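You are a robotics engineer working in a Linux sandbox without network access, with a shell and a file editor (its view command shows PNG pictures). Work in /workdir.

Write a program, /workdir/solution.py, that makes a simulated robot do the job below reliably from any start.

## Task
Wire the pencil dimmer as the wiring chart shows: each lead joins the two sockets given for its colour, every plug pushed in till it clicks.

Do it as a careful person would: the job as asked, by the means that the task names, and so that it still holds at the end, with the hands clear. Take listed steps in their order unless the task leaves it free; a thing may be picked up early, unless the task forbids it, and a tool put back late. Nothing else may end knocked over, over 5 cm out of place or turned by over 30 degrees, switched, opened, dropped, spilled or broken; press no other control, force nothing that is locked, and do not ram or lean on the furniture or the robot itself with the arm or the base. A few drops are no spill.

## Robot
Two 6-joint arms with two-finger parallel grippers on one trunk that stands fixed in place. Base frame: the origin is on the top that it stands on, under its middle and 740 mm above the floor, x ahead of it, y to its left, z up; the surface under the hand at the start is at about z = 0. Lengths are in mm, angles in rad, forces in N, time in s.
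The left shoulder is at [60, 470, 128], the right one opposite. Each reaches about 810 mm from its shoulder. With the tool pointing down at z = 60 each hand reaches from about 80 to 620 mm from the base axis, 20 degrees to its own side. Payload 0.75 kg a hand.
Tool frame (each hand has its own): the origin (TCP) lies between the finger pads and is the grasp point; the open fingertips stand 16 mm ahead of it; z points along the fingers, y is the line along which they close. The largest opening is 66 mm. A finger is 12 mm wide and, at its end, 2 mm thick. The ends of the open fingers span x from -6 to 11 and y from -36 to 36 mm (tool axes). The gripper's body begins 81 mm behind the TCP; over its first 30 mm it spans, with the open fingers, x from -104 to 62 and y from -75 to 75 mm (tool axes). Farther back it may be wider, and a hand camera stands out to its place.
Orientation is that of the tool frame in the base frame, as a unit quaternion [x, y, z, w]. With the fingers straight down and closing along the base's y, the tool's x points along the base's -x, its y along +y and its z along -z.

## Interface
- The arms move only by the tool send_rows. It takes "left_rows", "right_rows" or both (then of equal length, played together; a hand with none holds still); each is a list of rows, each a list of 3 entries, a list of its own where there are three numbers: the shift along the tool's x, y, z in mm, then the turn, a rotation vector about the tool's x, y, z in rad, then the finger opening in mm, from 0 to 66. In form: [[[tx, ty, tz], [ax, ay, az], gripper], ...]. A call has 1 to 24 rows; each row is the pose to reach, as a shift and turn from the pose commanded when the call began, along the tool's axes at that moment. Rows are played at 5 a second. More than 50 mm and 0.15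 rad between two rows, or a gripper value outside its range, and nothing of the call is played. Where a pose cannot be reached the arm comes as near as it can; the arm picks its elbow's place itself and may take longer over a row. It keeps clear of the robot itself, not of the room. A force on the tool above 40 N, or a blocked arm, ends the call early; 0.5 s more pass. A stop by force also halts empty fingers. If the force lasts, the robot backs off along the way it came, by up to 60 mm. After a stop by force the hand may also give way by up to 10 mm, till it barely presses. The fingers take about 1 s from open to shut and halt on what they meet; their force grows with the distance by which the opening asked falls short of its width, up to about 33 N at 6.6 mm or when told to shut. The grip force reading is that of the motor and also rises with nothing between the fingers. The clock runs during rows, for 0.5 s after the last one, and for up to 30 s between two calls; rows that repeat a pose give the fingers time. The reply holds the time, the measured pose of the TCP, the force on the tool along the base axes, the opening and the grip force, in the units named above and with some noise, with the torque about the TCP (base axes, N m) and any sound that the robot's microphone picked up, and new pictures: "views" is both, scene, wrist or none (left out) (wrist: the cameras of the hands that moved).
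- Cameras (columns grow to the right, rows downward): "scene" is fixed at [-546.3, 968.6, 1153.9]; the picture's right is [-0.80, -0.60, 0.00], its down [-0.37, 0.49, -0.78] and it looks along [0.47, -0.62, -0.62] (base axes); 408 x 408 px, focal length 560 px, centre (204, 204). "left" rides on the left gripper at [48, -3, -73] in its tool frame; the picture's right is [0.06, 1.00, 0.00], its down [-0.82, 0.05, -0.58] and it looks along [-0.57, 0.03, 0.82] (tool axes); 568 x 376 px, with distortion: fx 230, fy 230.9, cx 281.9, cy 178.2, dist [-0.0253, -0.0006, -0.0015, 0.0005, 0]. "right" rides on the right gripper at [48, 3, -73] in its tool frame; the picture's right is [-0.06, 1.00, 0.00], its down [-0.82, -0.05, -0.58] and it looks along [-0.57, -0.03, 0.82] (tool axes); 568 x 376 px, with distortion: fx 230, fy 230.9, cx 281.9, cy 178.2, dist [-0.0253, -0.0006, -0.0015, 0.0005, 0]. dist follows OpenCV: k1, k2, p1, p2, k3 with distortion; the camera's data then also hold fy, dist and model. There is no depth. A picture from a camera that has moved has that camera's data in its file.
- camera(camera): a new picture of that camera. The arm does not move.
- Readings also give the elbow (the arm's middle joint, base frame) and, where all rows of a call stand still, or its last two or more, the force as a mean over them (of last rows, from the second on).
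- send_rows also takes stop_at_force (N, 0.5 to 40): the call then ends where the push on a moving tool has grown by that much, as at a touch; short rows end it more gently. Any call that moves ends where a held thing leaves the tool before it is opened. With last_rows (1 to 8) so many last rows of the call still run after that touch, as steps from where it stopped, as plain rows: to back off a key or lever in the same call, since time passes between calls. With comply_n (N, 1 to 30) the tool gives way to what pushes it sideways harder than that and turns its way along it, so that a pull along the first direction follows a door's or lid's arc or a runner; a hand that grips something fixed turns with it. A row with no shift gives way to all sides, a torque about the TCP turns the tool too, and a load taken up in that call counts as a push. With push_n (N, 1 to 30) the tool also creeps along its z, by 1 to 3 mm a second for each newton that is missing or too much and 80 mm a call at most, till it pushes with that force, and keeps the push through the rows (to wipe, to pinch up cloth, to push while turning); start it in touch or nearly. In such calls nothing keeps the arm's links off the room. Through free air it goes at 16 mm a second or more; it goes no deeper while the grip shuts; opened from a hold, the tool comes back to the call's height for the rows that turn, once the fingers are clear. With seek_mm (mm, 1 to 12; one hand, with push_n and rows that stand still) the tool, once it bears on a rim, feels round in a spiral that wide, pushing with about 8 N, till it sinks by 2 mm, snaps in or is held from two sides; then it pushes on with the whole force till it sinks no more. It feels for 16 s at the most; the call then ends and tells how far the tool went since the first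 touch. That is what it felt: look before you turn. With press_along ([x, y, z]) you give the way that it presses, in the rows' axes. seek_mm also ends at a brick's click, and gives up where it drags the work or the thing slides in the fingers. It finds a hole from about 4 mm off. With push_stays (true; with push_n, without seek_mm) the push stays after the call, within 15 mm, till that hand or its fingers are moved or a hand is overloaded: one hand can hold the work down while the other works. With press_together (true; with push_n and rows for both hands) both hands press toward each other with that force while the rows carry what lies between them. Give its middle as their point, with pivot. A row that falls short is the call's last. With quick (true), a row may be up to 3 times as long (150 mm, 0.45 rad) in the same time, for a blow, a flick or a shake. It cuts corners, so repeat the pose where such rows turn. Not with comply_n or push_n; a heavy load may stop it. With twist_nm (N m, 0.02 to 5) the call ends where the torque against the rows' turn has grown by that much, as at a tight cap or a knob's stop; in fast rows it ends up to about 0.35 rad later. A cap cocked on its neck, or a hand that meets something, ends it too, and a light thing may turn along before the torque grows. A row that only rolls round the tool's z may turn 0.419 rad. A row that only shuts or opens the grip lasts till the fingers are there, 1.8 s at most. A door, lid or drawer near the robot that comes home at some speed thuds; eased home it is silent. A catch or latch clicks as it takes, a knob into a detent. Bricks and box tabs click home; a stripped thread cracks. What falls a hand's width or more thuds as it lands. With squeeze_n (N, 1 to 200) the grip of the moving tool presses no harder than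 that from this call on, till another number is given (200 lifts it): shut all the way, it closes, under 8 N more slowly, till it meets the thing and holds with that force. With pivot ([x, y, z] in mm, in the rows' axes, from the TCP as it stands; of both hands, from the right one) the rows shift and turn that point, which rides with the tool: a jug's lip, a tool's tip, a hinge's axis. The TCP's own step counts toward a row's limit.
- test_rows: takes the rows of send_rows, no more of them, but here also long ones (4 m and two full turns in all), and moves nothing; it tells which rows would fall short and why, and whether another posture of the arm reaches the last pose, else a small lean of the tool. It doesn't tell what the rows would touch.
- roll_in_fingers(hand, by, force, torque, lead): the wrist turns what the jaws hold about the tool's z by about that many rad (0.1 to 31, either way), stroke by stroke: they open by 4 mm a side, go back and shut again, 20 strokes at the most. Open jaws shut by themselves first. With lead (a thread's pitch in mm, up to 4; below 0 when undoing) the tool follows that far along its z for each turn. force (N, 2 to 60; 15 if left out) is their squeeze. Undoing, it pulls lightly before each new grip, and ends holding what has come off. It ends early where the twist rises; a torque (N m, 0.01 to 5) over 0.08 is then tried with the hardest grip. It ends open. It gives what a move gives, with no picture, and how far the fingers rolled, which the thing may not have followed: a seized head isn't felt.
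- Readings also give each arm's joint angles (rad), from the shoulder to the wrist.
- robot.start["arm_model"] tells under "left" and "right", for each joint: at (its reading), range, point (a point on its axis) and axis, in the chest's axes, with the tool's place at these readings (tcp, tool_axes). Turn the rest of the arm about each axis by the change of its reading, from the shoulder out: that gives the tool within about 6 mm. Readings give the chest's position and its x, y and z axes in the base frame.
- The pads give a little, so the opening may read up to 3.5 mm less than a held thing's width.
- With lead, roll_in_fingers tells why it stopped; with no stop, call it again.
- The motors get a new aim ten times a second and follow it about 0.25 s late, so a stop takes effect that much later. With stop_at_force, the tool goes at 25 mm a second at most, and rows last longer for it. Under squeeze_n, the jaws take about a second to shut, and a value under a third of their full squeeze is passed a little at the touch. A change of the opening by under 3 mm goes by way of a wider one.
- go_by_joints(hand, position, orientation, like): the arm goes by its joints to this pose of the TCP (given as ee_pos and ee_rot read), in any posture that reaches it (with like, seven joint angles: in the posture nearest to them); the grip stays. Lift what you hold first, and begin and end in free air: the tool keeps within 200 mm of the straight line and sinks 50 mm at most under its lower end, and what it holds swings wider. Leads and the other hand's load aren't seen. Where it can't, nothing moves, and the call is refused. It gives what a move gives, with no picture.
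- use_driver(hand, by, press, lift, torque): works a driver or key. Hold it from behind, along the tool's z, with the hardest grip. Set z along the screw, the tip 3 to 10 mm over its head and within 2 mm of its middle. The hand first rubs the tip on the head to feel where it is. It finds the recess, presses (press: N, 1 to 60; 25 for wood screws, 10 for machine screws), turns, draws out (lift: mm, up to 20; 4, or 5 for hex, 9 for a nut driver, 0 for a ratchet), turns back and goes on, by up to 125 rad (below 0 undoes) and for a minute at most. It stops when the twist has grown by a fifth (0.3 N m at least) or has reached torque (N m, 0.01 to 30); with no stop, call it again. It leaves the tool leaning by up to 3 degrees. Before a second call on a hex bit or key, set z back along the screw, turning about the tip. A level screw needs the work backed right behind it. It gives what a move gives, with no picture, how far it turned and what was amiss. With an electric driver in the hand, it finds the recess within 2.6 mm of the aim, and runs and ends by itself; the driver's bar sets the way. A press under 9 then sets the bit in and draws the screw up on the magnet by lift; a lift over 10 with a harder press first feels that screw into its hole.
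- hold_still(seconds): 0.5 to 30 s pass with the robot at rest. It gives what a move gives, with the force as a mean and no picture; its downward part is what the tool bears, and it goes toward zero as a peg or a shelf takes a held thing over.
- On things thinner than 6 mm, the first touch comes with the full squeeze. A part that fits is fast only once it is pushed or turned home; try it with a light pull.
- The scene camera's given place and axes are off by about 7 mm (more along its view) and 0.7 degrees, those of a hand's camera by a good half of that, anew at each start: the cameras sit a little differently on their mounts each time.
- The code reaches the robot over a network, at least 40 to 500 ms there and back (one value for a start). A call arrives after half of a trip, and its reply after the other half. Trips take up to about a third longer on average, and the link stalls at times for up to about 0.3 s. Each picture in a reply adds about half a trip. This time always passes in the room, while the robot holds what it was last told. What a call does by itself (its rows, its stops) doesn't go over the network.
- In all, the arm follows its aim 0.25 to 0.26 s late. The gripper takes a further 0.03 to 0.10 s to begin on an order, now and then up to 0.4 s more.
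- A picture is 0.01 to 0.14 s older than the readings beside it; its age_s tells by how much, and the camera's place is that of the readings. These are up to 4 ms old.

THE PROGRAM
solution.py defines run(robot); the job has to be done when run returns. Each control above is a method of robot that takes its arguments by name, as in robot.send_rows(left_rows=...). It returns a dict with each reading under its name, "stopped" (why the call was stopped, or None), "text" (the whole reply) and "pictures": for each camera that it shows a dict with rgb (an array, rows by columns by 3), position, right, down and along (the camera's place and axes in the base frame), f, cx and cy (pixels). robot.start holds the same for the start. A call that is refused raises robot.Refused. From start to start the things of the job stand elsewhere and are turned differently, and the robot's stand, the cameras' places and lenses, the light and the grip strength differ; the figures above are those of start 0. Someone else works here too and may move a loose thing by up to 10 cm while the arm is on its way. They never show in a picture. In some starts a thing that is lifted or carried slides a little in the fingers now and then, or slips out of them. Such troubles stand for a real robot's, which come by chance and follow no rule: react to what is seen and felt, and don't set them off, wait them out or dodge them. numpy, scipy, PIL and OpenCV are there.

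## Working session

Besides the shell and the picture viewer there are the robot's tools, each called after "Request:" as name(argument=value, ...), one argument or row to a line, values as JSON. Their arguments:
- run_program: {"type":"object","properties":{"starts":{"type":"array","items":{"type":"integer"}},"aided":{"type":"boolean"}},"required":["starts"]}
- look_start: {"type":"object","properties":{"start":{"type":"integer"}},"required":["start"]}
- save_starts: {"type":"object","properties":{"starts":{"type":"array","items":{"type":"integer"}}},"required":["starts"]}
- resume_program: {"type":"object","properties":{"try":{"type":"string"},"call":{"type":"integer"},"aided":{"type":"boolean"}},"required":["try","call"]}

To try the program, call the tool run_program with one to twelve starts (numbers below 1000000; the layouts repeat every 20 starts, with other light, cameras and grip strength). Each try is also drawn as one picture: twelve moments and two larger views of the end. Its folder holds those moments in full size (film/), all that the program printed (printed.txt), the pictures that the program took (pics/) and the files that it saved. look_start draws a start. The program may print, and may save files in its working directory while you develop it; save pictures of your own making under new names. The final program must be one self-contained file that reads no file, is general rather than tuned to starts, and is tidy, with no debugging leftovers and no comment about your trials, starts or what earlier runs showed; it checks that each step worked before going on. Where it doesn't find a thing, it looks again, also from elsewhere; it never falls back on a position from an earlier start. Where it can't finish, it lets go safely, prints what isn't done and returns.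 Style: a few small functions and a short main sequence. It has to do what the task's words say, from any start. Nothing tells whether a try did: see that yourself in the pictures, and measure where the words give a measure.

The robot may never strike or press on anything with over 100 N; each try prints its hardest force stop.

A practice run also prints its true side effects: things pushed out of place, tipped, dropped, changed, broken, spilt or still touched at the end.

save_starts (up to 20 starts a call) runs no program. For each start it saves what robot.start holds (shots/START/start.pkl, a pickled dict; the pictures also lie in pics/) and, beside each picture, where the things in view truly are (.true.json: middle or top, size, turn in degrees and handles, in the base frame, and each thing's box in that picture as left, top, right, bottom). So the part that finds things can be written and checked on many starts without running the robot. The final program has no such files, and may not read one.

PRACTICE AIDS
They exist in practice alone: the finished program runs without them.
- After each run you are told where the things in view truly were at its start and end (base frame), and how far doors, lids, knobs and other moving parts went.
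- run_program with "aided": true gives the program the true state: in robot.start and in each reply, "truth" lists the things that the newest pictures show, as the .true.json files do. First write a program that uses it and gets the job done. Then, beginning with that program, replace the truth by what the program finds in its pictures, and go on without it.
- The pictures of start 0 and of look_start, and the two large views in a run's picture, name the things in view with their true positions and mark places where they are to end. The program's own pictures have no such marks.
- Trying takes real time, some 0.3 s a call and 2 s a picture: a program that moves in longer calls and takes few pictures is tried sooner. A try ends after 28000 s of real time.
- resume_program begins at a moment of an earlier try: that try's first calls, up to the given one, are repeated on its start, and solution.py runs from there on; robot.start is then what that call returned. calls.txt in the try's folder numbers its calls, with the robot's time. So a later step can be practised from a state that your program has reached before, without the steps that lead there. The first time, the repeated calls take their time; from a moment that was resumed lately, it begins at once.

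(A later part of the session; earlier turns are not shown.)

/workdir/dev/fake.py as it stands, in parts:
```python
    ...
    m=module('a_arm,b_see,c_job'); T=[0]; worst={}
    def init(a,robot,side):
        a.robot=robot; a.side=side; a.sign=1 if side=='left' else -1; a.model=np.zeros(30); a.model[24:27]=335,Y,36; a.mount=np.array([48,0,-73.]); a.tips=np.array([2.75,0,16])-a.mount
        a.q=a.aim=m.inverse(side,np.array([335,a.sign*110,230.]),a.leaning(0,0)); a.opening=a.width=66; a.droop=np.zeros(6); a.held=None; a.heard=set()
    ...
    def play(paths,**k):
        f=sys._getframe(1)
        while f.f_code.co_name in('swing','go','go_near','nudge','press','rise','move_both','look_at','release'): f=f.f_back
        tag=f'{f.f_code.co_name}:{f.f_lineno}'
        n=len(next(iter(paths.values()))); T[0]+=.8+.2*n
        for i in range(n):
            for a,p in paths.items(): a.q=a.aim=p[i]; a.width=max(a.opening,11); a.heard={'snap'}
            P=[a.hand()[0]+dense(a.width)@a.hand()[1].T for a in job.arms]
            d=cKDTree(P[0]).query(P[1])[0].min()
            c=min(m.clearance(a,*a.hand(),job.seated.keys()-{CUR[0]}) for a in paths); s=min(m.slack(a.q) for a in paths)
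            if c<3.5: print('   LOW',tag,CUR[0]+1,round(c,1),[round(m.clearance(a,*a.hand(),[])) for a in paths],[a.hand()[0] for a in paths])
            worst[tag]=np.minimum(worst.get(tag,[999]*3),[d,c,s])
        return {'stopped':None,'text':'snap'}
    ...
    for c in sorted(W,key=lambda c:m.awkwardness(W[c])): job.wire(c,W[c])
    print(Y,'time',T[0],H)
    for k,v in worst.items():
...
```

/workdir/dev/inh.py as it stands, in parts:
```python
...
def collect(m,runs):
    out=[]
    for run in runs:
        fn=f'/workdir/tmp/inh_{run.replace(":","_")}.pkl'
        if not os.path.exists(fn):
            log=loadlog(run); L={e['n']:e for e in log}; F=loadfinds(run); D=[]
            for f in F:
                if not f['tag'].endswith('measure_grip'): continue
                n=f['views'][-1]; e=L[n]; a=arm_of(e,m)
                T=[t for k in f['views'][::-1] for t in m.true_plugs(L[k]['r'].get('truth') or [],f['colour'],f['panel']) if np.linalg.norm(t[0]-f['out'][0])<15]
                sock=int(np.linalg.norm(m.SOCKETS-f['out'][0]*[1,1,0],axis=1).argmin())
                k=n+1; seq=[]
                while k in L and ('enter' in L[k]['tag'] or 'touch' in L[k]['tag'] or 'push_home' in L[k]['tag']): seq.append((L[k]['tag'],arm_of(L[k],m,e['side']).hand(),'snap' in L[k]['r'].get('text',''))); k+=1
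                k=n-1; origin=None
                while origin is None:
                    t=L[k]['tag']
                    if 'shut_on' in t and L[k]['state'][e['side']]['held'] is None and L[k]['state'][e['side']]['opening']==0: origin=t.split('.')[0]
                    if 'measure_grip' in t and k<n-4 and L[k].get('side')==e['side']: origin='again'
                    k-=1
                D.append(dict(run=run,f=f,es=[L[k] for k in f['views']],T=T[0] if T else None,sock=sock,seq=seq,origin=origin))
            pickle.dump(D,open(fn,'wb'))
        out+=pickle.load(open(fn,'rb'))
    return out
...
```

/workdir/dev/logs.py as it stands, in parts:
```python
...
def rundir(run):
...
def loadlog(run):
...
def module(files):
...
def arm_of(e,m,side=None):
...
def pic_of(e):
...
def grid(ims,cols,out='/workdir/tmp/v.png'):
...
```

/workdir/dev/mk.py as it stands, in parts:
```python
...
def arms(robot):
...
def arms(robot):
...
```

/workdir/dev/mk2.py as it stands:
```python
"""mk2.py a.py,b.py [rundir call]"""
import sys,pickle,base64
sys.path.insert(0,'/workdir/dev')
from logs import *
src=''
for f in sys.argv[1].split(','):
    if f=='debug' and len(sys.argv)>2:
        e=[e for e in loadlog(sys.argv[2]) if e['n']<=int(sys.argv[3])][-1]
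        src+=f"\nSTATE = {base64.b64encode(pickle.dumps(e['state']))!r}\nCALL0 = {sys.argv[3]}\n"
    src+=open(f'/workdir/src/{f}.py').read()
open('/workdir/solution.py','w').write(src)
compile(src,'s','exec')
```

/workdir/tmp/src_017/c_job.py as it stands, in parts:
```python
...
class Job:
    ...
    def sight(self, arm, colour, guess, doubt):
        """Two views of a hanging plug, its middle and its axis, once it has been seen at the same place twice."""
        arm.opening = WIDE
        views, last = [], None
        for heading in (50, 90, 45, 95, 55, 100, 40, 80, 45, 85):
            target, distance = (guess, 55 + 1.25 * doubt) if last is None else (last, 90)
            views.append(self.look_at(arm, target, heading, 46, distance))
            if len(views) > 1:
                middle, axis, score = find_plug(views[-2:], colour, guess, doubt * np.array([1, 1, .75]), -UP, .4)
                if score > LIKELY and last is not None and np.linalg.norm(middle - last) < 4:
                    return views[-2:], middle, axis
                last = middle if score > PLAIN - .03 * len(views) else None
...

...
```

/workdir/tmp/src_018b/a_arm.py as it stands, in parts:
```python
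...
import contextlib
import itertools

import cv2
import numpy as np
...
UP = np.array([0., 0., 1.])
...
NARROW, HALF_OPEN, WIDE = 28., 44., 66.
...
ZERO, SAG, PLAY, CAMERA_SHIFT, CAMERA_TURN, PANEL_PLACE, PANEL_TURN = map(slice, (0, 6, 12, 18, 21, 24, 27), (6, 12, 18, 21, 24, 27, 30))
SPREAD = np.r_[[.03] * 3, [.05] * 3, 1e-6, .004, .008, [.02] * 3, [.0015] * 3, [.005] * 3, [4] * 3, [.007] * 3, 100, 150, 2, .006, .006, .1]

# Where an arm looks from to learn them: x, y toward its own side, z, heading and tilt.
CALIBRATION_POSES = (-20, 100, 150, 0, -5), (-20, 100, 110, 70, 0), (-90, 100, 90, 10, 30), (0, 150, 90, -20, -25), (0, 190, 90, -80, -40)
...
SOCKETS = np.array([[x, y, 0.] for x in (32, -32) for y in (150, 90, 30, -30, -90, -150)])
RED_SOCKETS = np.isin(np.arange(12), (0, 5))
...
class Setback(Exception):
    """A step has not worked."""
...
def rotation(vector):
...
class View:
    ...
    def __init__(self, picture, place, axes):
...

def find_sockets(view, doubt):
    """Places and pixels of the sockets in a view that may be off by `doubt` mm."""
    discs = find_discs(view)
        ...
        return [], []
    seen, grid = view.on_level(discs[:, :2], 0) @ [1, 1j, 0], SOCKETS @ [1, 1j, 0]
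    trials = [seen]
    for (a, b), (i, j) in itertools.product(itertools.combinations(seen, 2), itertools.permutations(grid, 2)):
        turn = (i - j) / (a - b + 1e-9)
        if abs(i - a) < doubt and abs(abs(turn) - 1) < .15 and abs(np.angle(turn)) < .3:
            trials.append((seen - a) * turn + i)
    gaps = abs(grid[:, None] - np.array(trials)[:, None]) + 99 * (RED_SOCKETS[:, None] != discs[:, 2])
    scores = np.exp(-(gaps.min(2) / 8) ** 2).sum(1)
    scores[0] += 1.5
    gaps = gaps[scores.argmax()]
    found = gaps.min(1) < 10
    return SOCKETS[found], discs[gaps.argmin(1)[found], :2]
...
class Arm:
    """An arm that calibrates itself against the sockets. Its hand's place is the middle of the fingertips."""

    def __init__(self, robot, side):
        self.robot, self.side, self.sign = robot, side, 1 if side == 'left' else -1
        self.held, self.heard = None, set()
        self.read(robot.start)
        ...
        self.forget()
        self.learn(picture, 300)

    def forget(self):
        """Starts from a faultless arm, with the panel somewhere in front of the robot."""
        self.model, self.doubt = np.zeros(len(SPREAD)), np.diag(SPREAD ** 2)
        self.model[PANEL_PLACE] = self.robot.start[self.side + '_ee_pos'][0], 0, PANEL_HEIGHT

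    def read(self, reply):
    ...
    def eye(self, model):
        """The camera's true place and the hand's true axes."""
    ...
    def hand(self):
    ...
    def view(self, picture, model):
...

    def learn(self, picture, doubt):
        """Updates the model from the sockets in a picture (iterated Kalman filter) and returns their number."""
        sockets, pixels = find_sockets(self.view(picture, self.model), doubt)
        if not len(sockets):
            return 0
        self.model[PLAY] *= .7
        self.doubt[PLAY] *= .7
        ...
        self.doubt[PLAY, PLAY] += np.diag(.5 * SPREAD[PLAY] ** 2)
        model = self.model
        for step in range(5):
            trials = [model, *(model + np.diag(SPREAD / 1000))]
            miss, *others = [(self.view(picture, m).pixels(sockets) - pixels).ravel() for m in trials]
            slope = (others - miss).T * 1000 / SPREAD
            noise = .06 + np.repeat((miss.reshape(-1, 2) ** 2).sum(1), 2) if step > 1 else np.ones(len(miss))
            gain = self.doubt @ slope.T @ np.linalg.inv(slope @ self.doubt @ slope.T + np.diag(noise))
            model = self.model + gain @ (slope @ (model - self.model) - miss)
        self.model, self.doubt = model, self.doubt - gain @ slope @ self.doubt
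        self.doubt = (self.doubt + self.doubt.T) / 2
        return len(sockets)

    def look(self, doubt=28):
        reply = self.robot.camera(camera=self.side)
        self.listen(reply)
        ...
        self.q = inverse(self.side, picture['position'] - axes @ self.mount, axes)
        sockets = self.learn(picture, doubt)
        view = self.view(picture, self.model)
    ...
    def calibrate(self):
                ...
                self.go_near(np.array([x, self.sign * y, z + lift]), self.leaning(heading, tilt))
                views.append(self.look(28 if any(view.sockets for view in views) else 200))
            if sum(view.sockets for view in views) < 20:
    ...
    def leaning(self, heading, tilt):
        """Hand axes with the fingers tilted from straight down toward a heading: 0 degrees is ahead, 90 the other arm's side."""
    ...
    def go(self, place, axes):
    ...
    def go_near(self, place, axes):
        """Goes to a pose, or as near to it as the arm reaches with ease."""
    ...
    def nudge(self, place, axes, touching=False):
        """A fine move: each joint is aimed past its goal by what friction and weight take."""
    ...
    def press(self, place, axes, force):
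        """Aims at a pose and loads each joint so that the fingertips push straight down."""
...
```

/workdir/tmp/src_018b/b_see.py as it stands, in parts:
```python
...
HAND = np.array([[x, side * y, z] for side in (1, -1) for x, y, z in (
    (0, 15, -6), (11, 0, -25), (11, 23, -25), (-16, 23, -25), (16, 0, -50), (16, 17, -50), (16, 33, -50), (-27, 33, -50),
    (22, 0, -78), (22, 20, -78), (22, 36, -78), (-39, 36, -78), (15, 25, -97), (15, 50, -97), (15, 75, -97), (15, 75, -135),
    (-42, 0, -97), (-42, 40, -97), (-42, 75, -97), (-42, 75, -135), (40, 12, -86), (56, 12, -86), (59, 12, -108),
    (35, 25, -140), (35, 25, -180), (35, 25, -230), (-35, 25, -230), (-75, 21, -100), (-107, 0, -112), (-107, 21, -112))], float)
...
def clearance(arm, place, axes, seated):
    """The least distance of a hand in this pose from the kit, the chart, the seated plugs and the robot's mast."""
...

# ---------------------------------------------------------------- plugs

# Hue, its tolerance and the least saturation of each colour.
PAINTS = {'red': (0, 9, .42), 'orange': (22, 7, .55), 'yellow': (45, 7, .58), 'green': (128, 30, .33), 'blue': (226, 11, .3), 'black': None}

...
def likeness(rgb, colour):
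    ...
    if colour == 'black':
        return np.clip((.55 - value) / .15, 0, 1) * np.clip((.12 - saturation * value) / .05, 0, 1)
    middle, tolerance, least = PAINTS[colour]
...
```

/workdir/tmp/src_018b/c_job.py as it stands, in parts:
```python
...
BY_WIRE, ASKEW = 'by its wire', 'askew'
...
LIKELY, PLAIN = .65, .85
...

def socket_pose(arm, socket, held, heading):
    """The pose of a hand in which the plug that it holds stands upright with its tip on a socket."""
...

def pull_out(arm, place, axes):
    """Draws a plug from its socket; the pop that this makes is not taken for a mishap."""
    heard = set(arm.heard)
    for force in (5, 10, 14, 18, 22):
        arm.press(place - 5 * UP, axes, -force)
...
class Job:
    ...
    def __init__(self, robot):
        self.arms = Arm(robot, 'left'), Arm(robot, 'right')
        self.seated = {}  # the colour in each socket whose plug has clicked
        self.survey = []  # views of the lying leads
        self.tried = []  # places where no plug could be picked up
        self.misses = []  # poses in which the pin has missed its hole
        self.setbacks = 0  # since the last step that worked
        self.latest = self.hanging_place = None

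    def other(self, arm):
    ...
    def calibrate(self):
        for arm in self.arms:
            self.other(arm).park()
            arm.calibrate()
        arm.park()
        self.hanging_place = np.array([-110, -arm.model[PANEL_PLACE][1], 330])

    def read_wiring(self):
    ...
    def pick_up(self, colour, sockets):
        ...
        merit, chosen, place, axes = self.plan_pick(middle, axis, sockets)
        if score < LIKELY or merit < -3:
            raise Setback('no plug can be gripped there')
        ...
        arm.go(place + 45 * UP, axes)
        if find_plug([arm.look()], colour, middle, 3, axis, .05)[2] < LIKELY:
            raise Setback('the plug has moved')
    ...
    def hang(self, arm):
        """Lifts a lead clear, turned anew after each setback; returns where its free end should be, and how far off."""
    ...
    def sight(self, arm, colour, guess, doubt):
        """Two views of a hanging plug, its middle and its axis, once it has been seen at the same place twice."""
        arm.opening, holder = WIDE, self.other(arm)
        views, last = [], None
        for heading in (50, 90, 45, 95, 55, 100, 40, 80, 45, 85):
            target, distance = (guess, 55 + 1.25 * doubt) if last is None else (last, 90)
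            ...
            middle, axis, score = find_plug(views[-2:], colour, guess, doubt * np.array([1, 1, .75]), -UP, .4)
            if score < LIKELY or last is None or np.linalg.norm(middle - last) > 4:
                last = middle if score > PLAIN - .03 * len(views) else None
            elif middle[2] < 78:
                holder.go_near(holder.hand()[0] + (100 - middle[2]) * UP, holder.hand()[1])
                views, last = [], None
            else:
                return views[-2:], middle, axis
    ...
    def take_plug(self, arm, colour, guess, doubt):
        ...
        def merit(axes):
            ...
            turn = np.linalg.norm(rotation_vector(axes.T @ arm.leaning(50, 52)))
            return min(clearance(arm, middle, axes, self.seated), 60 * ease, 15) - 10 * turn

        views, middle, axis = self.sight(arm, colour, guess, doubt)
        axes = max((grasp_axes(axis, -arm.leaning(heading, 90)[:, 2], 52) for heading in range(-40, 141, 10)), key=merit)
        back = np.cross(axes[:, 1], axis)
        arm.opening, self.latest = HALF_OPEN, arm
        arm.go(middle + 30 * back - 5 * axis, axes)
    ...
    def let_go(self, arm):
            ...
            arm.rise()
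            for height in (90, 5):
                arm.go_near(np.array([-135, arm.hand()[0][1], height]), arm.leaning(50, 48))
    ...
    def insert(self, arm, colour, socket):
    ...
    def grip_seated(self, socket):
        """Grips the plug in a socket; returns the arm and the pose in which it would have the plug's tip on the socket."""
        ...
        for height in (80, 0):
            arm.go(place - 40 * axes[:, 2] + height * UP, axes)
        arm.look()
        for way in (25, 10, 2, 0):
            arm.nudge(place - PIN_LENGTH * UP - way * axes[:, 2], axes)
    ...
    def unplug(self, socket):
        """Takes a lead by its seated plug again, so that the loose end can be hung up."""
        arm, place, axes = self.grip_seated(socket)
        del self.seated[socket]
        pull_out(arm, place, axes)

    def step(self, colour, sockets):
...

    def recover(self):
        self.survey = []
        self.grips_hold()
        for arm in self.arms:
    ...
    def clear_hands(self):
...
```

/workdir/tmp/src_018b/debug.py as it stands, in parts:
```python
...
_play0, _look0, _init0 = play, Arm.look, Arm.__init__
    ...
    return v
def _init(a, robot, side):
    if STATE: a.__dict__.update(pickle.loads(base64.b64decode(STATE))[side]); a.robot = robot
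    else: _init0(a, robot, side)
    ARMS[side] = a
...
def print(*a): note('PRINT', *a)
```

```bash
cd /workdir && cat > tmp/ed.py <<'E'
def edit(path, pairs):
    s=open(path).read()
    for a,b in pairs:
        assert s.count(a)==1,(path,s.count(a),a)
        s=s.replace(a,b)
    open(path,'w').write(s)
E
cat > tmp/p1.py <<'E'
import sys; sys.path.insert(0,'/workdir/tmp')
from ed import edit
edit('src/a_arm.py',[
("import itertools\n","import itertools\nimport time\n"),
("100, 150, 2, .006, .006, .1]\n","100, 150, 2, .006, .006, .1]\nPUSH_SPREAD = np.r_[np.zeros(24), 30, 30, 0, 0, 0, .05]\n"),
('''def find_sockets(view, doubt):
    """Places and pixels of the sockets in a view that may be off by `doubt` mm."""''',
'''def find_sockets(view, seated, trust):
    """Places and pixels of the empty sockets. That the panel lies where it is expected counts as much as `trust` sockets."""'''),
('''    trials = [seen]
''','''    trials = [seen] + [seen - a + i for a in seen for i in grid]
'''),
("        if abs(i - a) < doubt and abs(abs(turn) - 1) < .15","        if abs(i - a) < 300 and abs(abs(turn) - 1) < .15"),
('''    gaps = abs(grid[:, None] - np.array(trials)[:, None]) + 99 * (RED_SOCKETS[:, None] != discs[:, 2])
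    scores = np.exp(-(gaps.min(2) / 8) ** 2).sum(1)
    scores[0] += 1.5
''','''    gaps = abs(grid[:, None] - np.array(trials)[:, None]) + 99 * (RED_SOCKETS[:, None] != discs[:, 2])
    gaps[:, list(seated)] = 99
    scores = np.exp(-(gaps.min(2) / 8) ** 2).sum(1) - abs(trials - seen).mean(1) / 200
    scores[0] += trust
'''),
('''    def __init__(self, robot, side):
        self.robot, self.side, self.sign = robot, side, 1 if side == 'left' else -1
''','''    def __init__(self, robot, side, seated):
        self.robot, self.side, self.sign, self.seated = robot, side, 1 if side == 'left' else -1, seated
'''),
("self.learn(picture, 300)","self.learn(picture)"),
("        self.model, self.doubt = np.zeros(len(SPREAD)), np.diag(SPREAD ** 2)\n","        self.model, self.doubt, self.wary = np.zeros(len(SPREAD)), np.diag(SPREAD ** 2), False\n"),
('''    def learn(self, picture, doubt):
        """Updates the model from the sockets in a picture (iterated Kalman filter) and returns their number."""
        sockets, pixels = find_sockets(self.view(picture, self.model), doubt)
        if not len(sockets):
            return 0
''','''    def learn(self, picture):
        """Updates the model from the sockets in a picture (iterated Kalman filter) and returns their number."""
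        def misfit(model):
            trials = [model, *(model + np.diag(SPREAD / 1000))]
            miss, *others = [(self.view(picture, m).pixels(sockets) - pixels).ravel() for m in trials]
            return miss, (others - miss).T * 1000 / SPREAD

        sockets, pixels = find_sockets(self.view(picture, self.model), self.seated, .45 if self.wary else 1.5)
        if not len(sockets):
            return 0
'''),
('''        model = self.model
        for step in range(5):
            trials = [model, *(model + np.diag(SPREAD / 1000))]
            miss, *others = [(self.view(picture, m).pixels(sockets) - pixels).ravel() for m in trials]
            slope = (others - miss).T * 1000 / SPREAD
''','''        model = self.model
        miss, slope = misfit(model)
        panel_pushed = miss @ np.linalg.solve(slope @ self.doubt @ slope.T + np.eye(len(miss)), miss) > 25 + len(miss)
        self.doubt += panel_pushed * np.diag(PUSH_SPREAD ** 2)
        for step in range(5):
            miss, slope = misfit(model)
'''),
("        self.model, self.doubt = model, self.doubt - gain @ slope @ self.doubt\n","        self.model, self.doubt, self.wary = model, self.doubt - gain @ slope @ self.doubt, False\n"),
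('''    def look(self, doubt=28):
''','''    def look(self):
        """A view from the hand's camera, taken once the arm has come to rest."""
        time.sleep(.4)
'''),
("sockets = self.learn(picture, doubt)","sockets = self.learn(picture)"),
("views.append(self.look(28 if any(view.sockets for view in views) else 200))","views.append(self.look())"),
])
edit('src/b_see.py',[
("np.clip((.55 - value) / .15, 0, 1) *","np.clip((.62 - value / float(np.percentile(value, 90) + .001)) / .2, 0, 1) *"),
('''

# ---------------------------------------------------------------- plugs
''','''

def hand_gap(place, axes, other):
    """The least distance of a hand in this pose from the other hand."""
    other_place, other_axes = other.hand()
    return np.linalg.norm((place + HAND @ axes.T)[:, None] - other_place - HAND @ other_axes.T, axis=2).min()


# ---------------------------------------------------------------- plugs
'''),
])
edit('src/c_job.py',[
('''        self.arms = Arm(robot, 'left'), Arm(robot, 'right')
        self.seated = {}  # the colour in each socket whose plug has clicked
''','''        self.seated = {}  # the colour in each socket whose plug has clicked
        self.arms = Arm(robot, 'left', self.seated), Arm(robot, 'right', self.seated)
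'''),
('''        self.latest = self.hanging_place = None
''','''        self.latest = None  # the arm that last took a hanging end

    @property
    def hanging_place(self):
        return np.array([-110, -self.arms[1].model[PANEL_PLACE][1], 330])

    @property
    def least_score(self):
        """How well a plug has to be seen; less will do after setbacks."""
        return LIKELY * .9 ** min(self.setbacks, 3)
'''),
('''        self.hanging_place = np.array([-110, -arm.model[PANEL_PLACE][1], 330])
''',''),
("if score < LIKELY or merit < -3:","if score < self.least_score or merit < -3:"),
("3, axis, .05)[2] < LIKELY:","3, axis, .05)[2] < self.least_score:"),
('''            if score < LIKELY or last is None or np.linalg.norm(middle - last) > 4:
                last = middle if score > PLAIN - .03 * len(views) else None
            elif middle[2] < 78:
                holder.go_near(holder.hand()[0] + (100 - middle[2]) * UP, holder.hand()[1])
                views, last = [], None
''','''            if score < self.least_score or last is None or np.linalg.norm(middle - last) > 4:
                last = middle if score > self.least_score + .2 - .03 * len(views) else None
            elif not adjusted and improve_hang(self.other(arm), middle, axis):
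                views, last, adjusted = [], None, True
'''),
('''        arm.opening, holder = WIDE, self.other(arm)
        views, last = [], None
''','''        arm.opening = WIDE
        views, last, adjusted = [], None, False
'''),
('''def socket_pose(''','''def improve_hang(holder, middle, axis):
    """Raises a plug that hangs too low and rights one that a kink in its wire tips up; False if there is no need."""
    place, axes = holder.hand()
    low, tipped = middle[2] < 78, holder.held is BY_WIRE and axis[2] > -.9
    if low or tipped:
        holder.go_near(place + max(100 - middle[2], 0) * UP, rotation(tipped * .8 * np.cross(axis, -UP)) @ axes)
    return low or tipped


def socket_pose('''),
('''            return min(clearance(arm, middle, axes, self.seated), 60 * ease, 15) - 10 * turn
''','''            return min(clearance(arm, middle, axes, self.seated), hand_gap(middle, axes, self.other(arm)) - 8, 60 * ease, 15) - 10 * turn
'''),
('''        back = np.cross(axes[:, 1], axis)
''','''        if hand_gap(middle, axes, self.other(arm)) < 13 or clearance(arm, middle, axes, self.seated) < 0:
            raise Setback('there is no room to grip the plug')
        back = np.cross(axes[:, 1], axis)
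'''),
("for height in (90, 5):","for height in (90, 45):"),
('''            arm.go(place - 40 * axes[:, 2] + height * UP, axes)
        arm.look()
''','''            arm.go(place - 40 * axes[:, 2] + height * UP, axes)
            arm.look()
'''),
('''        arm, place, axes = self.grip_seated(socket)
        del self.seated[socket]
''','''        arm, place, axes = self.grip_seated(socket)
        hold_panel(self.other(arm), SOCKETS[socket, 1] - 150 * arm.sign)
        del self.seated[socket]
'''),
('''def pull_out(''','''def hold_panel(arm, y):
    """Presses the panel down with shut fingers between the rows of sockets."""
    arm.opening, axes = 0, arm.leaning(60, 22)
    arm.go(np.array([0, y, 130]), axes)
    arm.look()
    for z in (50, 12, 2):
        arm.nudge(np.array([0, y, z]), axes, touching=True)
    arm.press(np.array([0, y, -1]), axes, 12)


def pull_out('''),
("    for force in (5, 10, 14, 18, 22):","    for force in (5, 10, 14, 18, 22, 26):"),
('''        for arm in self.arms:
            for action in ([arm.rise] if arm.held else''','''        for arm in self.arms:
            arm.wary = True
            for action in ([arm.rise, arm.look] if arm.held else'''),
('''    def recover(self):
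''','''    def recover(self):
        """Backs off after a setback, which may have moved the leads or the panel."""
'''),
])
edit('src/debug.py',[
("def _init(a, robot, side):","def _init(a, robot, side, seated):"),
("else: _init0(a, robot, side)","else: _init0(a, robot, side, seated)"),
])
edit('dev/fake.py',[("def init(a,robot,side):","def init(a,robot,side,seated):"),
("    print(Y,'time',T[0],H)","""    if os.environ.get('UN'):
        for s in range(12):
            c=job.seated[s]; job.unplug(s); job.hang(next(a for a in job.arms if a.held)); job.clear_hands(); job.seated[s]=c
    print(Y,'time',T[0],H)""")])
E
python3 tmp/p1.py && sed -i "s/a.width=max(a.opening,11)/a.width=max(a.opening,11)/" dev/fake.py && UN=1 python3 dev/fake.py -45 -95 -145
```

```text
   LOW hold_panel:708 1 3.4 [18] [array([ 0.,  0., 12.])]
   LOW hold_panel:708 1 2.5 [8] [array([-0.,  0.,  2.])]
   LOW <lambda>:36 1 2.0 [5] [array([-0., -0., -1.])]
   LOW grip_seated:964 2 2.5 [25] [array([17.45, 96.78, 28.54])]
   LOW grip_seated:964 2 1.5 [16] [array([27.84, 91.94, 18.87])]
   LOW hold_panel:708 2 3.4 [18] [array([ -0., -60.,  12.])]
   LOW hold_panel:708 2 2.5 [8] [array([ -0., -60.,   2.])]
   LOW <lambda>:36 2 2.0 [5] [array([ -0., -60.,  -1.])]
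   LOW grip_seated:964 3 2.5 [25] [array([17.45, 36.78, 28.54])]
   LOW grip_seated:964 3 1.5 [16] [array([27.84, 31.94, 18.87])]
   LOW hold_panel:708 3 3.4 [18] [array([   0., -120.,   12.])]
   LOW hold_panel:708 3 2.5 [8] [array([   0., -120.,    2.])]
   LOW <lambda>:36 3 2.0 [5] [array([  -0., -120.,   -1.])]
   LOW grip_seated:964 4 2.5 [26] [array([ 17.45, -36.78,  28.54])]
   LOW grip_seated:964 4 1.5 [17] [array([ 27.84, -31.94,  18.87])]
   LOW hold_panel:708 4 3.4 [18] [array([  0., 120.,  12.])]
   LOW hold_panel:708 4 2.5 [8] [array([  0., 120.,   2.])]
   LOW <lambda>:36 4 2.0 [5] [array([ -0., 120.,  -1.])]
   LOW grip_seated:964 5 2.5 [29] [array([ 17.45, -96.78,  28.54])]
   LOW grip_seated:964 5 1.5 [20] [array([ 27.84, -91.94,  18.87])]
   LOW hold_panel:708 5 3.4 [18] [array([-0., 60., 12.])]
   LOW hold_panel:708 5 2.5 [8] [array([-0., 60.,  2.])]
   LOW <lambda>:36 5 2.0 [5] [array([-0., 60., -1.])]
   LOW hold_panel:708 6 3.4 [18] [array([ 0., -0., 12.])]
   LOW hold_panel:708 6 2.5 [8] [array([ 0., -0.,  2.])]
   LOW <lambda>:36 6 2.0 [5] [array([-0.,  0., -1.])]
   LOW hold_panel:708 7 3.4 [18] [array([ 0.,  0., 12.])]
   LOW hold_panel:708 7 2.5 [8] [array([-0.,  0.,  2.])]
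   LOW <lambda>:36 7 2.0 [5] [array([-0., -0., -1.])]
   LOW hold_panel:708 8 3.4 [18] [array([ -0., -60.,  12.])]
   LOW hold_panel:708 8 2.5 [8] [array([ -0., -60.,   2.])]
   LOW <lambda>:36 8 2.0 [5] [array([ -0., -60.,  -1.])]
   LOW hold_panel:708 9 3.4 [18] [array([   0., -120.,   12.])]
   LOW hold_panel:708 9 2.5 [8] [array([   0., -120.,    2.])]
   LOW <lambda>:36 9 2.0 [5] [array([  -0., -120.,   -1.])]
   LOW hold_panel:708 10 3.4 [18] [array([  0., 120.,  12.])]
   LOW hold_panel:708 10 2.5 [8] [array([  0., 120.,   2.])]
   LOW <lambda>:36 10 2.0 [5] [array([ -0., 120.,  -1.])]
   LOW hold_panel:708 11 3.4 [18] [array([-0., 60., 12.])]
   LOW hold_panel:708 11 2.5 [8] [array([-0., 60.,  2.])]
   LOW <lambda>:36 11 2.0 [5] [array([-0., 60., -1.])]
   LOW hold_panel:708 12 3.4 [18] [array([ 0., -0., 12.])]
   LOW hold_panel:708 12 2.5 [8] [array([ 0., -0.,  2.])]
   LOW <lambda>:36 12 2.0 [5] [array([-0.,  0., -1.])]
-45 time 1046.0000000000018 {3: (25, 5), 5: (25, 5), 2: (25, 5), 4: (25, 5), 9: (5, 13), 11: (25, 15), 8: (30, 14), 10: (5, 13), 12: (15, 14), 6: (60, 16), 7: (45, 12), 1: (65, 15)}
   pick_up:834 [463.2    8.96   0.26]
   grip:368 [13.43  4.69  0.25]
   take_plug:891 [22.25 50.62  0.31]
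   <lambda>:36 [43.65  2.04  0.23]
   take_wire:898 [37.73 52.74  0.61]
   let_go:926 [37.55 27.03  0.4 ]
   grip_seated:961 [148.33   5.93   0.26]
   grip_seated:964 [187.5    1.46   0.27]
   hold_panel:708 [43.59  2.47  0.56]
   hang:840 [44.96  8.84  0.63]
   LOW hold_panel:708 1 3.4 [18] [array([ 0., -0., 12.])]
   LOW hold_panel:708 1 2.5 [8] [array([-0., -0.,  2.])]
   LOW <lambda>:36 1 2.0 [5] [array([-0., -0., -1.])]
   LOW grip_seated:964 2 2.5 [25] [array([17.45, 96.78, 28.54])]
   LOW grip_seated:964 2 1.5 [16] [array([27.84, 91.94, 18.87])]
   LOW hold_panel:708 2 3.4 [18] [array([  0., -60.,  12.])]
   LOW hold_panel:708 2 2.5 [8] [array([  0., -60.,   2.])]
   LOW <lambda>:36 2 2.0 [5] [array([ -0., -60.,  -1.])]
   LOW grip_seated:964 3 2.5 [25] [array([17.45, 36.78, 28.54])]
   LOW grip_seated:964 3 1.5 [16] [array([27.84, 31.94, 18.87])]
   LOW hold_panel:708 3 3.4 [18] [array([   0., -120.,   12.])]
   LOW hold_panel:708 3 2.5 [8] [array([   0., -120.,    2.])]
   LOW <lambda>:36 3 2.0 [5] [array([  -0., -120.,   -1.])]
   LOW grip_seated:964 4 2.5 [26] [array([ 17.45, -36.78,  28.54])]
   LOW grip_seated:964 4 1.5 [17] [array([ 27.84, -31.94,  18.87])]
   LOW hold_panel:708 4 3.4 [18] [array([  0., 120.,  12.])]
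   LOW hold_panel:708 4 2.5 [8] [array([  0., 120.,   2.])]
   LOW <lambda>:36 4 2.0 [5] [array([ -0., 120.,  -1.])]
   LOW grip_seated:964 5 2.5 [29] [array([ 17.45, -96.78,  28.54])]
   LOW grip_seated:964 5 1.5 [20] [array([ 27.84, -91.94,  18.87])]
   LOW hold_panel:708 5 3.4 [18] [array([-0., 60., 12.])]
   LOW hold_panel:708 5 2.5 [8] [array([-0., 60.,  2.])]
   LOW <lambda>:36 5 2.0 [5] [array([-0., 60., -1.])]
   LOW hold_panel:708 6 3.4 [18] [array([-0.,  0., 12.])]
   LOW hold_panel:708 6 2.5 [8] [array([-0.,  0.,  2.])]
   LOW <lambda>:36 6 2.0 [5] [array([-0.,  0., -1.])]
   LOW hold_panel:708 7 3.4 [18] [array([ 0., -0., 12.])]
   LOW hold_panel:708 7 2.5 [8] [array([-0., -0.,  2.])]
   LOW <lambda>:36 7 2.0 [5] [array([-0., -0., -1.])]
   LOW hold_panel:708 8 3.4 [18] [array([  0., -60.,  12.])]
   LOW hold_panel:708 8 2.5 [8] [array([  0., -60.,   2.])]
   LOW <lambda>:36 8 2.0 [5] [array([ -0., -60.,  -1.])]
   LOW hold_panel:708 9 3.4 [18] [array([   0., -120.,   12.])]
   LOW hold_panel:708 9 2.5 [8] [array([   0., -120.,    2.])]
   LOW <lambda>:36 9 2.0 [5] [array([  -0., -120.,   -1.])]
   LOW hold_panel:708 10 3.4 [18] [array([  0., 120.,  12.])]
   LOW hold_panel:708 10 2.5 [8] [array([  0., 120.,   2.])]
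   LOW <lambda>:36 10 2.0 [5] [array([ -0., 120.,  -1.])]
   LOW hold_panel:708 11 3.4 [18] [array([-0., 60., 12.])]
   LOW hold_panel:708 11 2.5 [8] [array([-0., 60.,  2.])]
   LOW <lambda>:36 11 2.0 [5] [array([-0., 60., -1.])]
   LOW hold_panel:708 12 3.4 [18] [array([-0.,  0., 12.])]
   LOW hold_panel:708 12 2.5 [8] [array([-0.,  0.,  2.])]
   LOW <lambda>:36 12 2.0 [5] [array([-0.,  0., -1.])]
-95 time 1050.0000000000014 {3: (25, 5), 5: (25, 5), 2: (25, 5), 4: (25, 5), 9: (5, 13), 11: (25, 15), 8: (30, 14), 10: (5, 13), 12: (15, 14), 6: (60, 16), 7: (45, 12), 1: (70, 13)}
   pick_up:834 [416.94   8.96   0.26]
   grip:368 [13.43  4.69  0.26]
   take_plug:887 [47.74 44.15  0.19]
   take_plug:891 [22.25 51.02  0.26]
   <lambda>:36 [43.65  2.04  0.28]
   take_wire:898 [37.73 52.74  0.61]
   let_go:926 [37.55 27.03  0.4 ]
   grip_seated:961 [102.99   5.93   0.32]
   grip_seated:964 [140.02   1.46   0.28]
   hold_panel:705 [102.42  79.56   0.15]
   hold_panel:708 [43.59  2.47  0.43]
   pull_out:719 [54.85  9.4   0.32]
   hang:840 [44.96  8.84  0.35]
   LOW hold_panel:708 1 3.4 [18] [array([ 0.,  0., 12.])]
   LOW hold_panel:708 1 2.5 [8] [array([0., 0., 2.])]
   LOW <lambda>:36 1 2.0 [5] [array([-0., -0., -1.])]
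   LOW grip_seated:964 2 2.5 [25] [array([17.45, 96.78, 28.54])]
   LOW grip_seated:964 2 1.5 [16] [array([27.84, 91.94, 18.87])]
   LOW hold_panel:708 2 3.4 [18] [array([ -0., -60.,  12.])]
   LOW hold_panel:708 2 2.5 [8] [array([  0., -60.,   2.])]
   LOW <lambda>:36 2 2.0 [5] [array([ -0., -60.,  -1.])]
   LOW grip_seated:964 3 2.5 [25] [array([17.45, 36.78, 28.54])]
   LOW grip_seated:964 3 1.5 [16] [array([27.84, 31.94, 18.87])]
   LOW hold_panel:708 3 3.4 [18] [array([   0., -120.,   12.])]
   LOW hold_panel:708 3 2.5 [8] [array([   0., -120.,    2.])]
   LOW <lambda>:36 3 2.0 [5] [array([  -0., -120.,   -1.])]
   LOW grip_seated:964 4 2.5 [26] [array([ 17.45, -36.78,  28.54])]
   LOW grip_seated:964 4 1.5 [17] [array([ 27.84, -31.94,  18.87])]
   LOW hold_panel:708 4 3.4 [18] [array([ -0., 120.,  12.])]
   LOW hold_panel:708 4 2.5 [8] [array([  0., 120.,   2.])]
   LOW <lambda>:36 4 2.0 [5] [array([ -0., 120.,  -1.])]
   LOW grip_seated:964 5 2.5 [29] [array([ 17.45, -96.78,  28.54])]
   LOW grip_seated:964 5 1.5 [20] [array([ 27.84, -91.94,  18.87])]
   LOW hold_panel:708 5 3.4 [18] [array([ 0., 60., 12.])]
   LOW hold_panel:708 5 2.5 [8] [array([-0., 60.,  2.])]
   LOW <lambda>:36 5 2.0 [5] [array([-0., 60., -1.])]Traceback (most recent call last):
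  File "/workdir/dev/fake.py", line 56, in <module>
    c=job.seated[s]; job.unplug(s); job.hang(next(a for a in job.arms if a.held)); job.clear_hands(); job.seated[s]=c
                     ~~~~~~~~~~^^^
  File "m", line 971, in unplug
  File "m", line 705, in hold_panel
  File "m", line 342, in go
  File "m", line 412, in swing
m.Setback: a pose is out of reach
```

```bash
cd /workdir && cat > tmp/p2.py <<'E'
import sys; sys.path.insert(0,'/workdir/tmp')
from ed import edit
edit('src/c_job.py',[
('''        hold_panel(self.other(arm), SOCKETS[socket, 1] - 150 * arm.sign)
        del self.seated[socket]
''','''        del self.seated[socket]
        hold_panel(self.other(arm), -arm.sign * max(150 - abs(SOCKETS[socket, 1]), 60))
'''),
("    arm.go(np.array([0, y, 130]), axes)","    arm.go_near(np.array([0, y, 130]), axes)"),
])
E
python3 tmp/p2.py; UN=1 python3 dev/fake.py -45 -145 2>&1 | grep -v LOW; cat > tmp/rp.py <<'E'
"""replay all looks of a run through the new learn()"""
import sys; sys.path.insert(0,'/workdir/dev')
from logs import *
import re,time
from multiprocessing import Pool
np.set_printoptions(precision=1,suppress=True,linewidth=220)
m=module('a_arm,b_see,c_job')
def one(run):
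    L=loadlog(run); ev={}; n=0
    for l in open(rundir(run)+'/notes.txt'):
        if l[0].isdigit(): n=int(l.split()[0])
        elif l.startswith('STEP'): ev.setdefault(n,[]).append(eval(re.search(r'\[[^]]*\]',l)[0]))
        elif l.startswith('SETBACK'): ev.setdefault(n,[]).append('w')
    A={s:arm_of(L[0],m,s) for s in ('left','right')}; seated={}; o=[]; T=[]
    for a in A.values(): a.seated=seated; a.wary=False
    for e in L:
        if 'side' in e:
            a=A[e['side']]; a.q=e['state'][a.side]['q']; b=a.hand()[0]; d=np.trace(a.doubt[24:26,24:26]); t=time.process_time()
            flag=[]
            def tr(fr,evn,arg):
                if fr.f_code.co_name=='learn':
                    if evn=='return' and fr.f_locals.get('panel_pushed'): flag.append(1)
            sys.setprofile(tr); k=a.learn(pic_of(e)); sys.setprofile(None); T.append(time.process_time()-t)
            if flag: o.append(f"{e['n']}{a.side[0]}({k}){(a.hand()[0]-b).round().astype(int)}")
        for x in ev.get(e['n'],[]):
            if x=='w':
                for a in A.values(): a.wary=True
            else: seated.clear(); seated.update({s:1 for s in x})
    return run,round(np.mean(T),2),[(A[s].hand()[0]-(lambda b:(setattr(b,'q',A[s].q),b.hand()[0])[1])(arm_of(L[-1],m,s))) for s in A],' '.join(o)
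for r in Pool(2).map(one,sys.argv[1:]): print(*r)
E
python3 tmp/rp.py 016:11 016:12 016:19 016:16 016:9 018:40 018:45 018:51 018:52 018:55 | cut -c1-420
```

```text
-45 time 1045.2000000000019 {3: (25, 5), 5: (25, 5), 2: (25, 5), 4: (25, 5), 9: (5, 13), 11: (25, 15), 8: (30, 14), 10: (5, 13), 12: (15, 14), 6: (60, 16), 7: (45, 12), 1: (65, 15)}
   pick_up:834 [463.2    8.96   0.26]
   grip:368 [13.43  4.69  0.25]
   take_plug:891 [22.25 50.62  0.31]
   <lambda>:36 [43.65  2.04  0.23]
   take_wire:898 [37.73 52.74  0.61]
   let_go:926 [37.55 27.03  0.4 ]
   grip_seated:961 [148.33   5.93   0.26]
   grip_seated:964 [187.5    1.46   0.27]
   hold_panel:708 [43.59  2.47  0.56]
   hang:840 [44.96  8.84  0.67]
-145 time 1056.2000000000014 {3: (25, 5), 5: (25, 5), 2: (25, 5), 4: (25, 5), 9: (5, 13), 11: (20, 16), 8: (30, 14), 10: (5, 13), 12: (0, 16), 6: (60, 16), 7: (45, 12), 1: (70, 13)}
   pick_up:834 [371.65   8.96   0.33]
   grip:368 [13.43  4.69  0.24]
   sight:862 [20.36 23.17  0.34]
   take_plug:891 [22.25 47.36  0.28]
   <lambda>:36 [43.65  2.04  0.25]
   leave:727 [66.12 18.05  0.17]
   take_wire:898 [37.73 52.74  0.61]
   present:853 [21.06 87.82  0.39]
   let_go:926 [37.55 27.03  0.43]
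   grip_seated:961 [58.74  5.93  0.17]
   grip_seated:964 [94.43  1.46  0.24]
   hold_panel:708 [43.59  2.47  0.47]
   pull_out:719 [55.2   5.17  0.23]
   hang:840 [44.96  8.84  0.32]
016:11 0.1 [array([-0. , -1.4, -0.2]), array([ 3.2, -0.2,  2.6])] 
016:12 0.1 [array([-2.1,  6. ,  5.1]), array([ 2.8,  3. , -2. ])] 
016:19 0.09 [array([ 0.1, -7.1, -1.3]), array([-0.7,  1.1,  0.6])] 
016:16 0.08 [array([ 1.3, -9.3,  3. ]), array([-2.5,  0.6,  2.6])] 
016:9 0.09 [array([ 3.9, -3.9,  4.8]), array([1.7, 0.4, 1.5])] 
018:40 0.1 [array([ 6.1, -7.8, -0. ]), array([  6.2, -38.7,  -1.1])] 684r(1)[  2 -38   0]
018:45 0.1 [array([-4.5, 12. ,  1.9]), array([-0. , -0.3, -2. ])] 
018:51 0.1 [array([-2.6, 34.1,  4.2]), array([ 5.1,  1.4, -2.5])] 1029l(1)[-3 34  0]
018:52 0.1 [array([ 7.2,  3.4, -2.2]), array([  8.4,  20.7, -11. ])] 518l(2)[ 5 31  0] 538r(1)[-1 27  0]
018:55 0.09 [array([-0.2,  4.6, -0.7]), array([5.8, 3. , 1.4])] 
```

```bash
cd /workdir && python3 dev/mk2.py a_arm,b_see,c_job,debug && cp solution.py tmp/sol_019.py && cat dev/sum.py | head -40
```

```text
"""sum.py RUN[:START] [from-to] : compact story"""
import sys,glob,re
run,_,st=sys.argv[1].partition(':')
for d in sorted(glob.glob(f'/workdir/runs/{int(run):03d}_start{st or "*"}')):
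    out=[]; col=None; ne=npush=0; n=0
    for l in open(d+'/notes.txt'):
        w=l.split()
        if not w: continue
        if w[0].isdigit(): n=w[0]
        if w[0]=='STEP':
            if w[1]!=col: col=w[1]; out.append(f'\n  {col}:')
            out.append(f'|{n}'); ne=npush=0
        elif w[0]=='FIND': out.append(re.search(r'\] \w+ (-?\d\.\d\d)',l)[1].replace('0.','.'))
        elif w[0]=='SETBACK': out.append('**'+' '.join(w[1:])[:46]+'**')
        elif w[0]=='CHART': out.append('chart '+('none' if w[1]=='None' else 'ok' if l.count("'red': [0, 6], 'orange': [2, 4], 'yellow': [7, 9], 'green': [8, 10], 'blue': [5, 11], 'black': [1, 3]") else 'WRONG'))
        elif w[0] in('PRINT','cpu') and (w[0]!='PRINT' or w[1] not in (col,'CHECK')): out.append('\n  '+l.strip()[:200])
        elif 'touch.press' in l: ne+=1
        elif 'push_home.press' in l: npush+=1
        if 'heard' in l: out.append(f'e{ne//3}p{npush} '*('snap' in l)+l[l.index('heard')+7:].strip()[:30].upper())
    print(d.split('/')[-1],' '.join(out))
```

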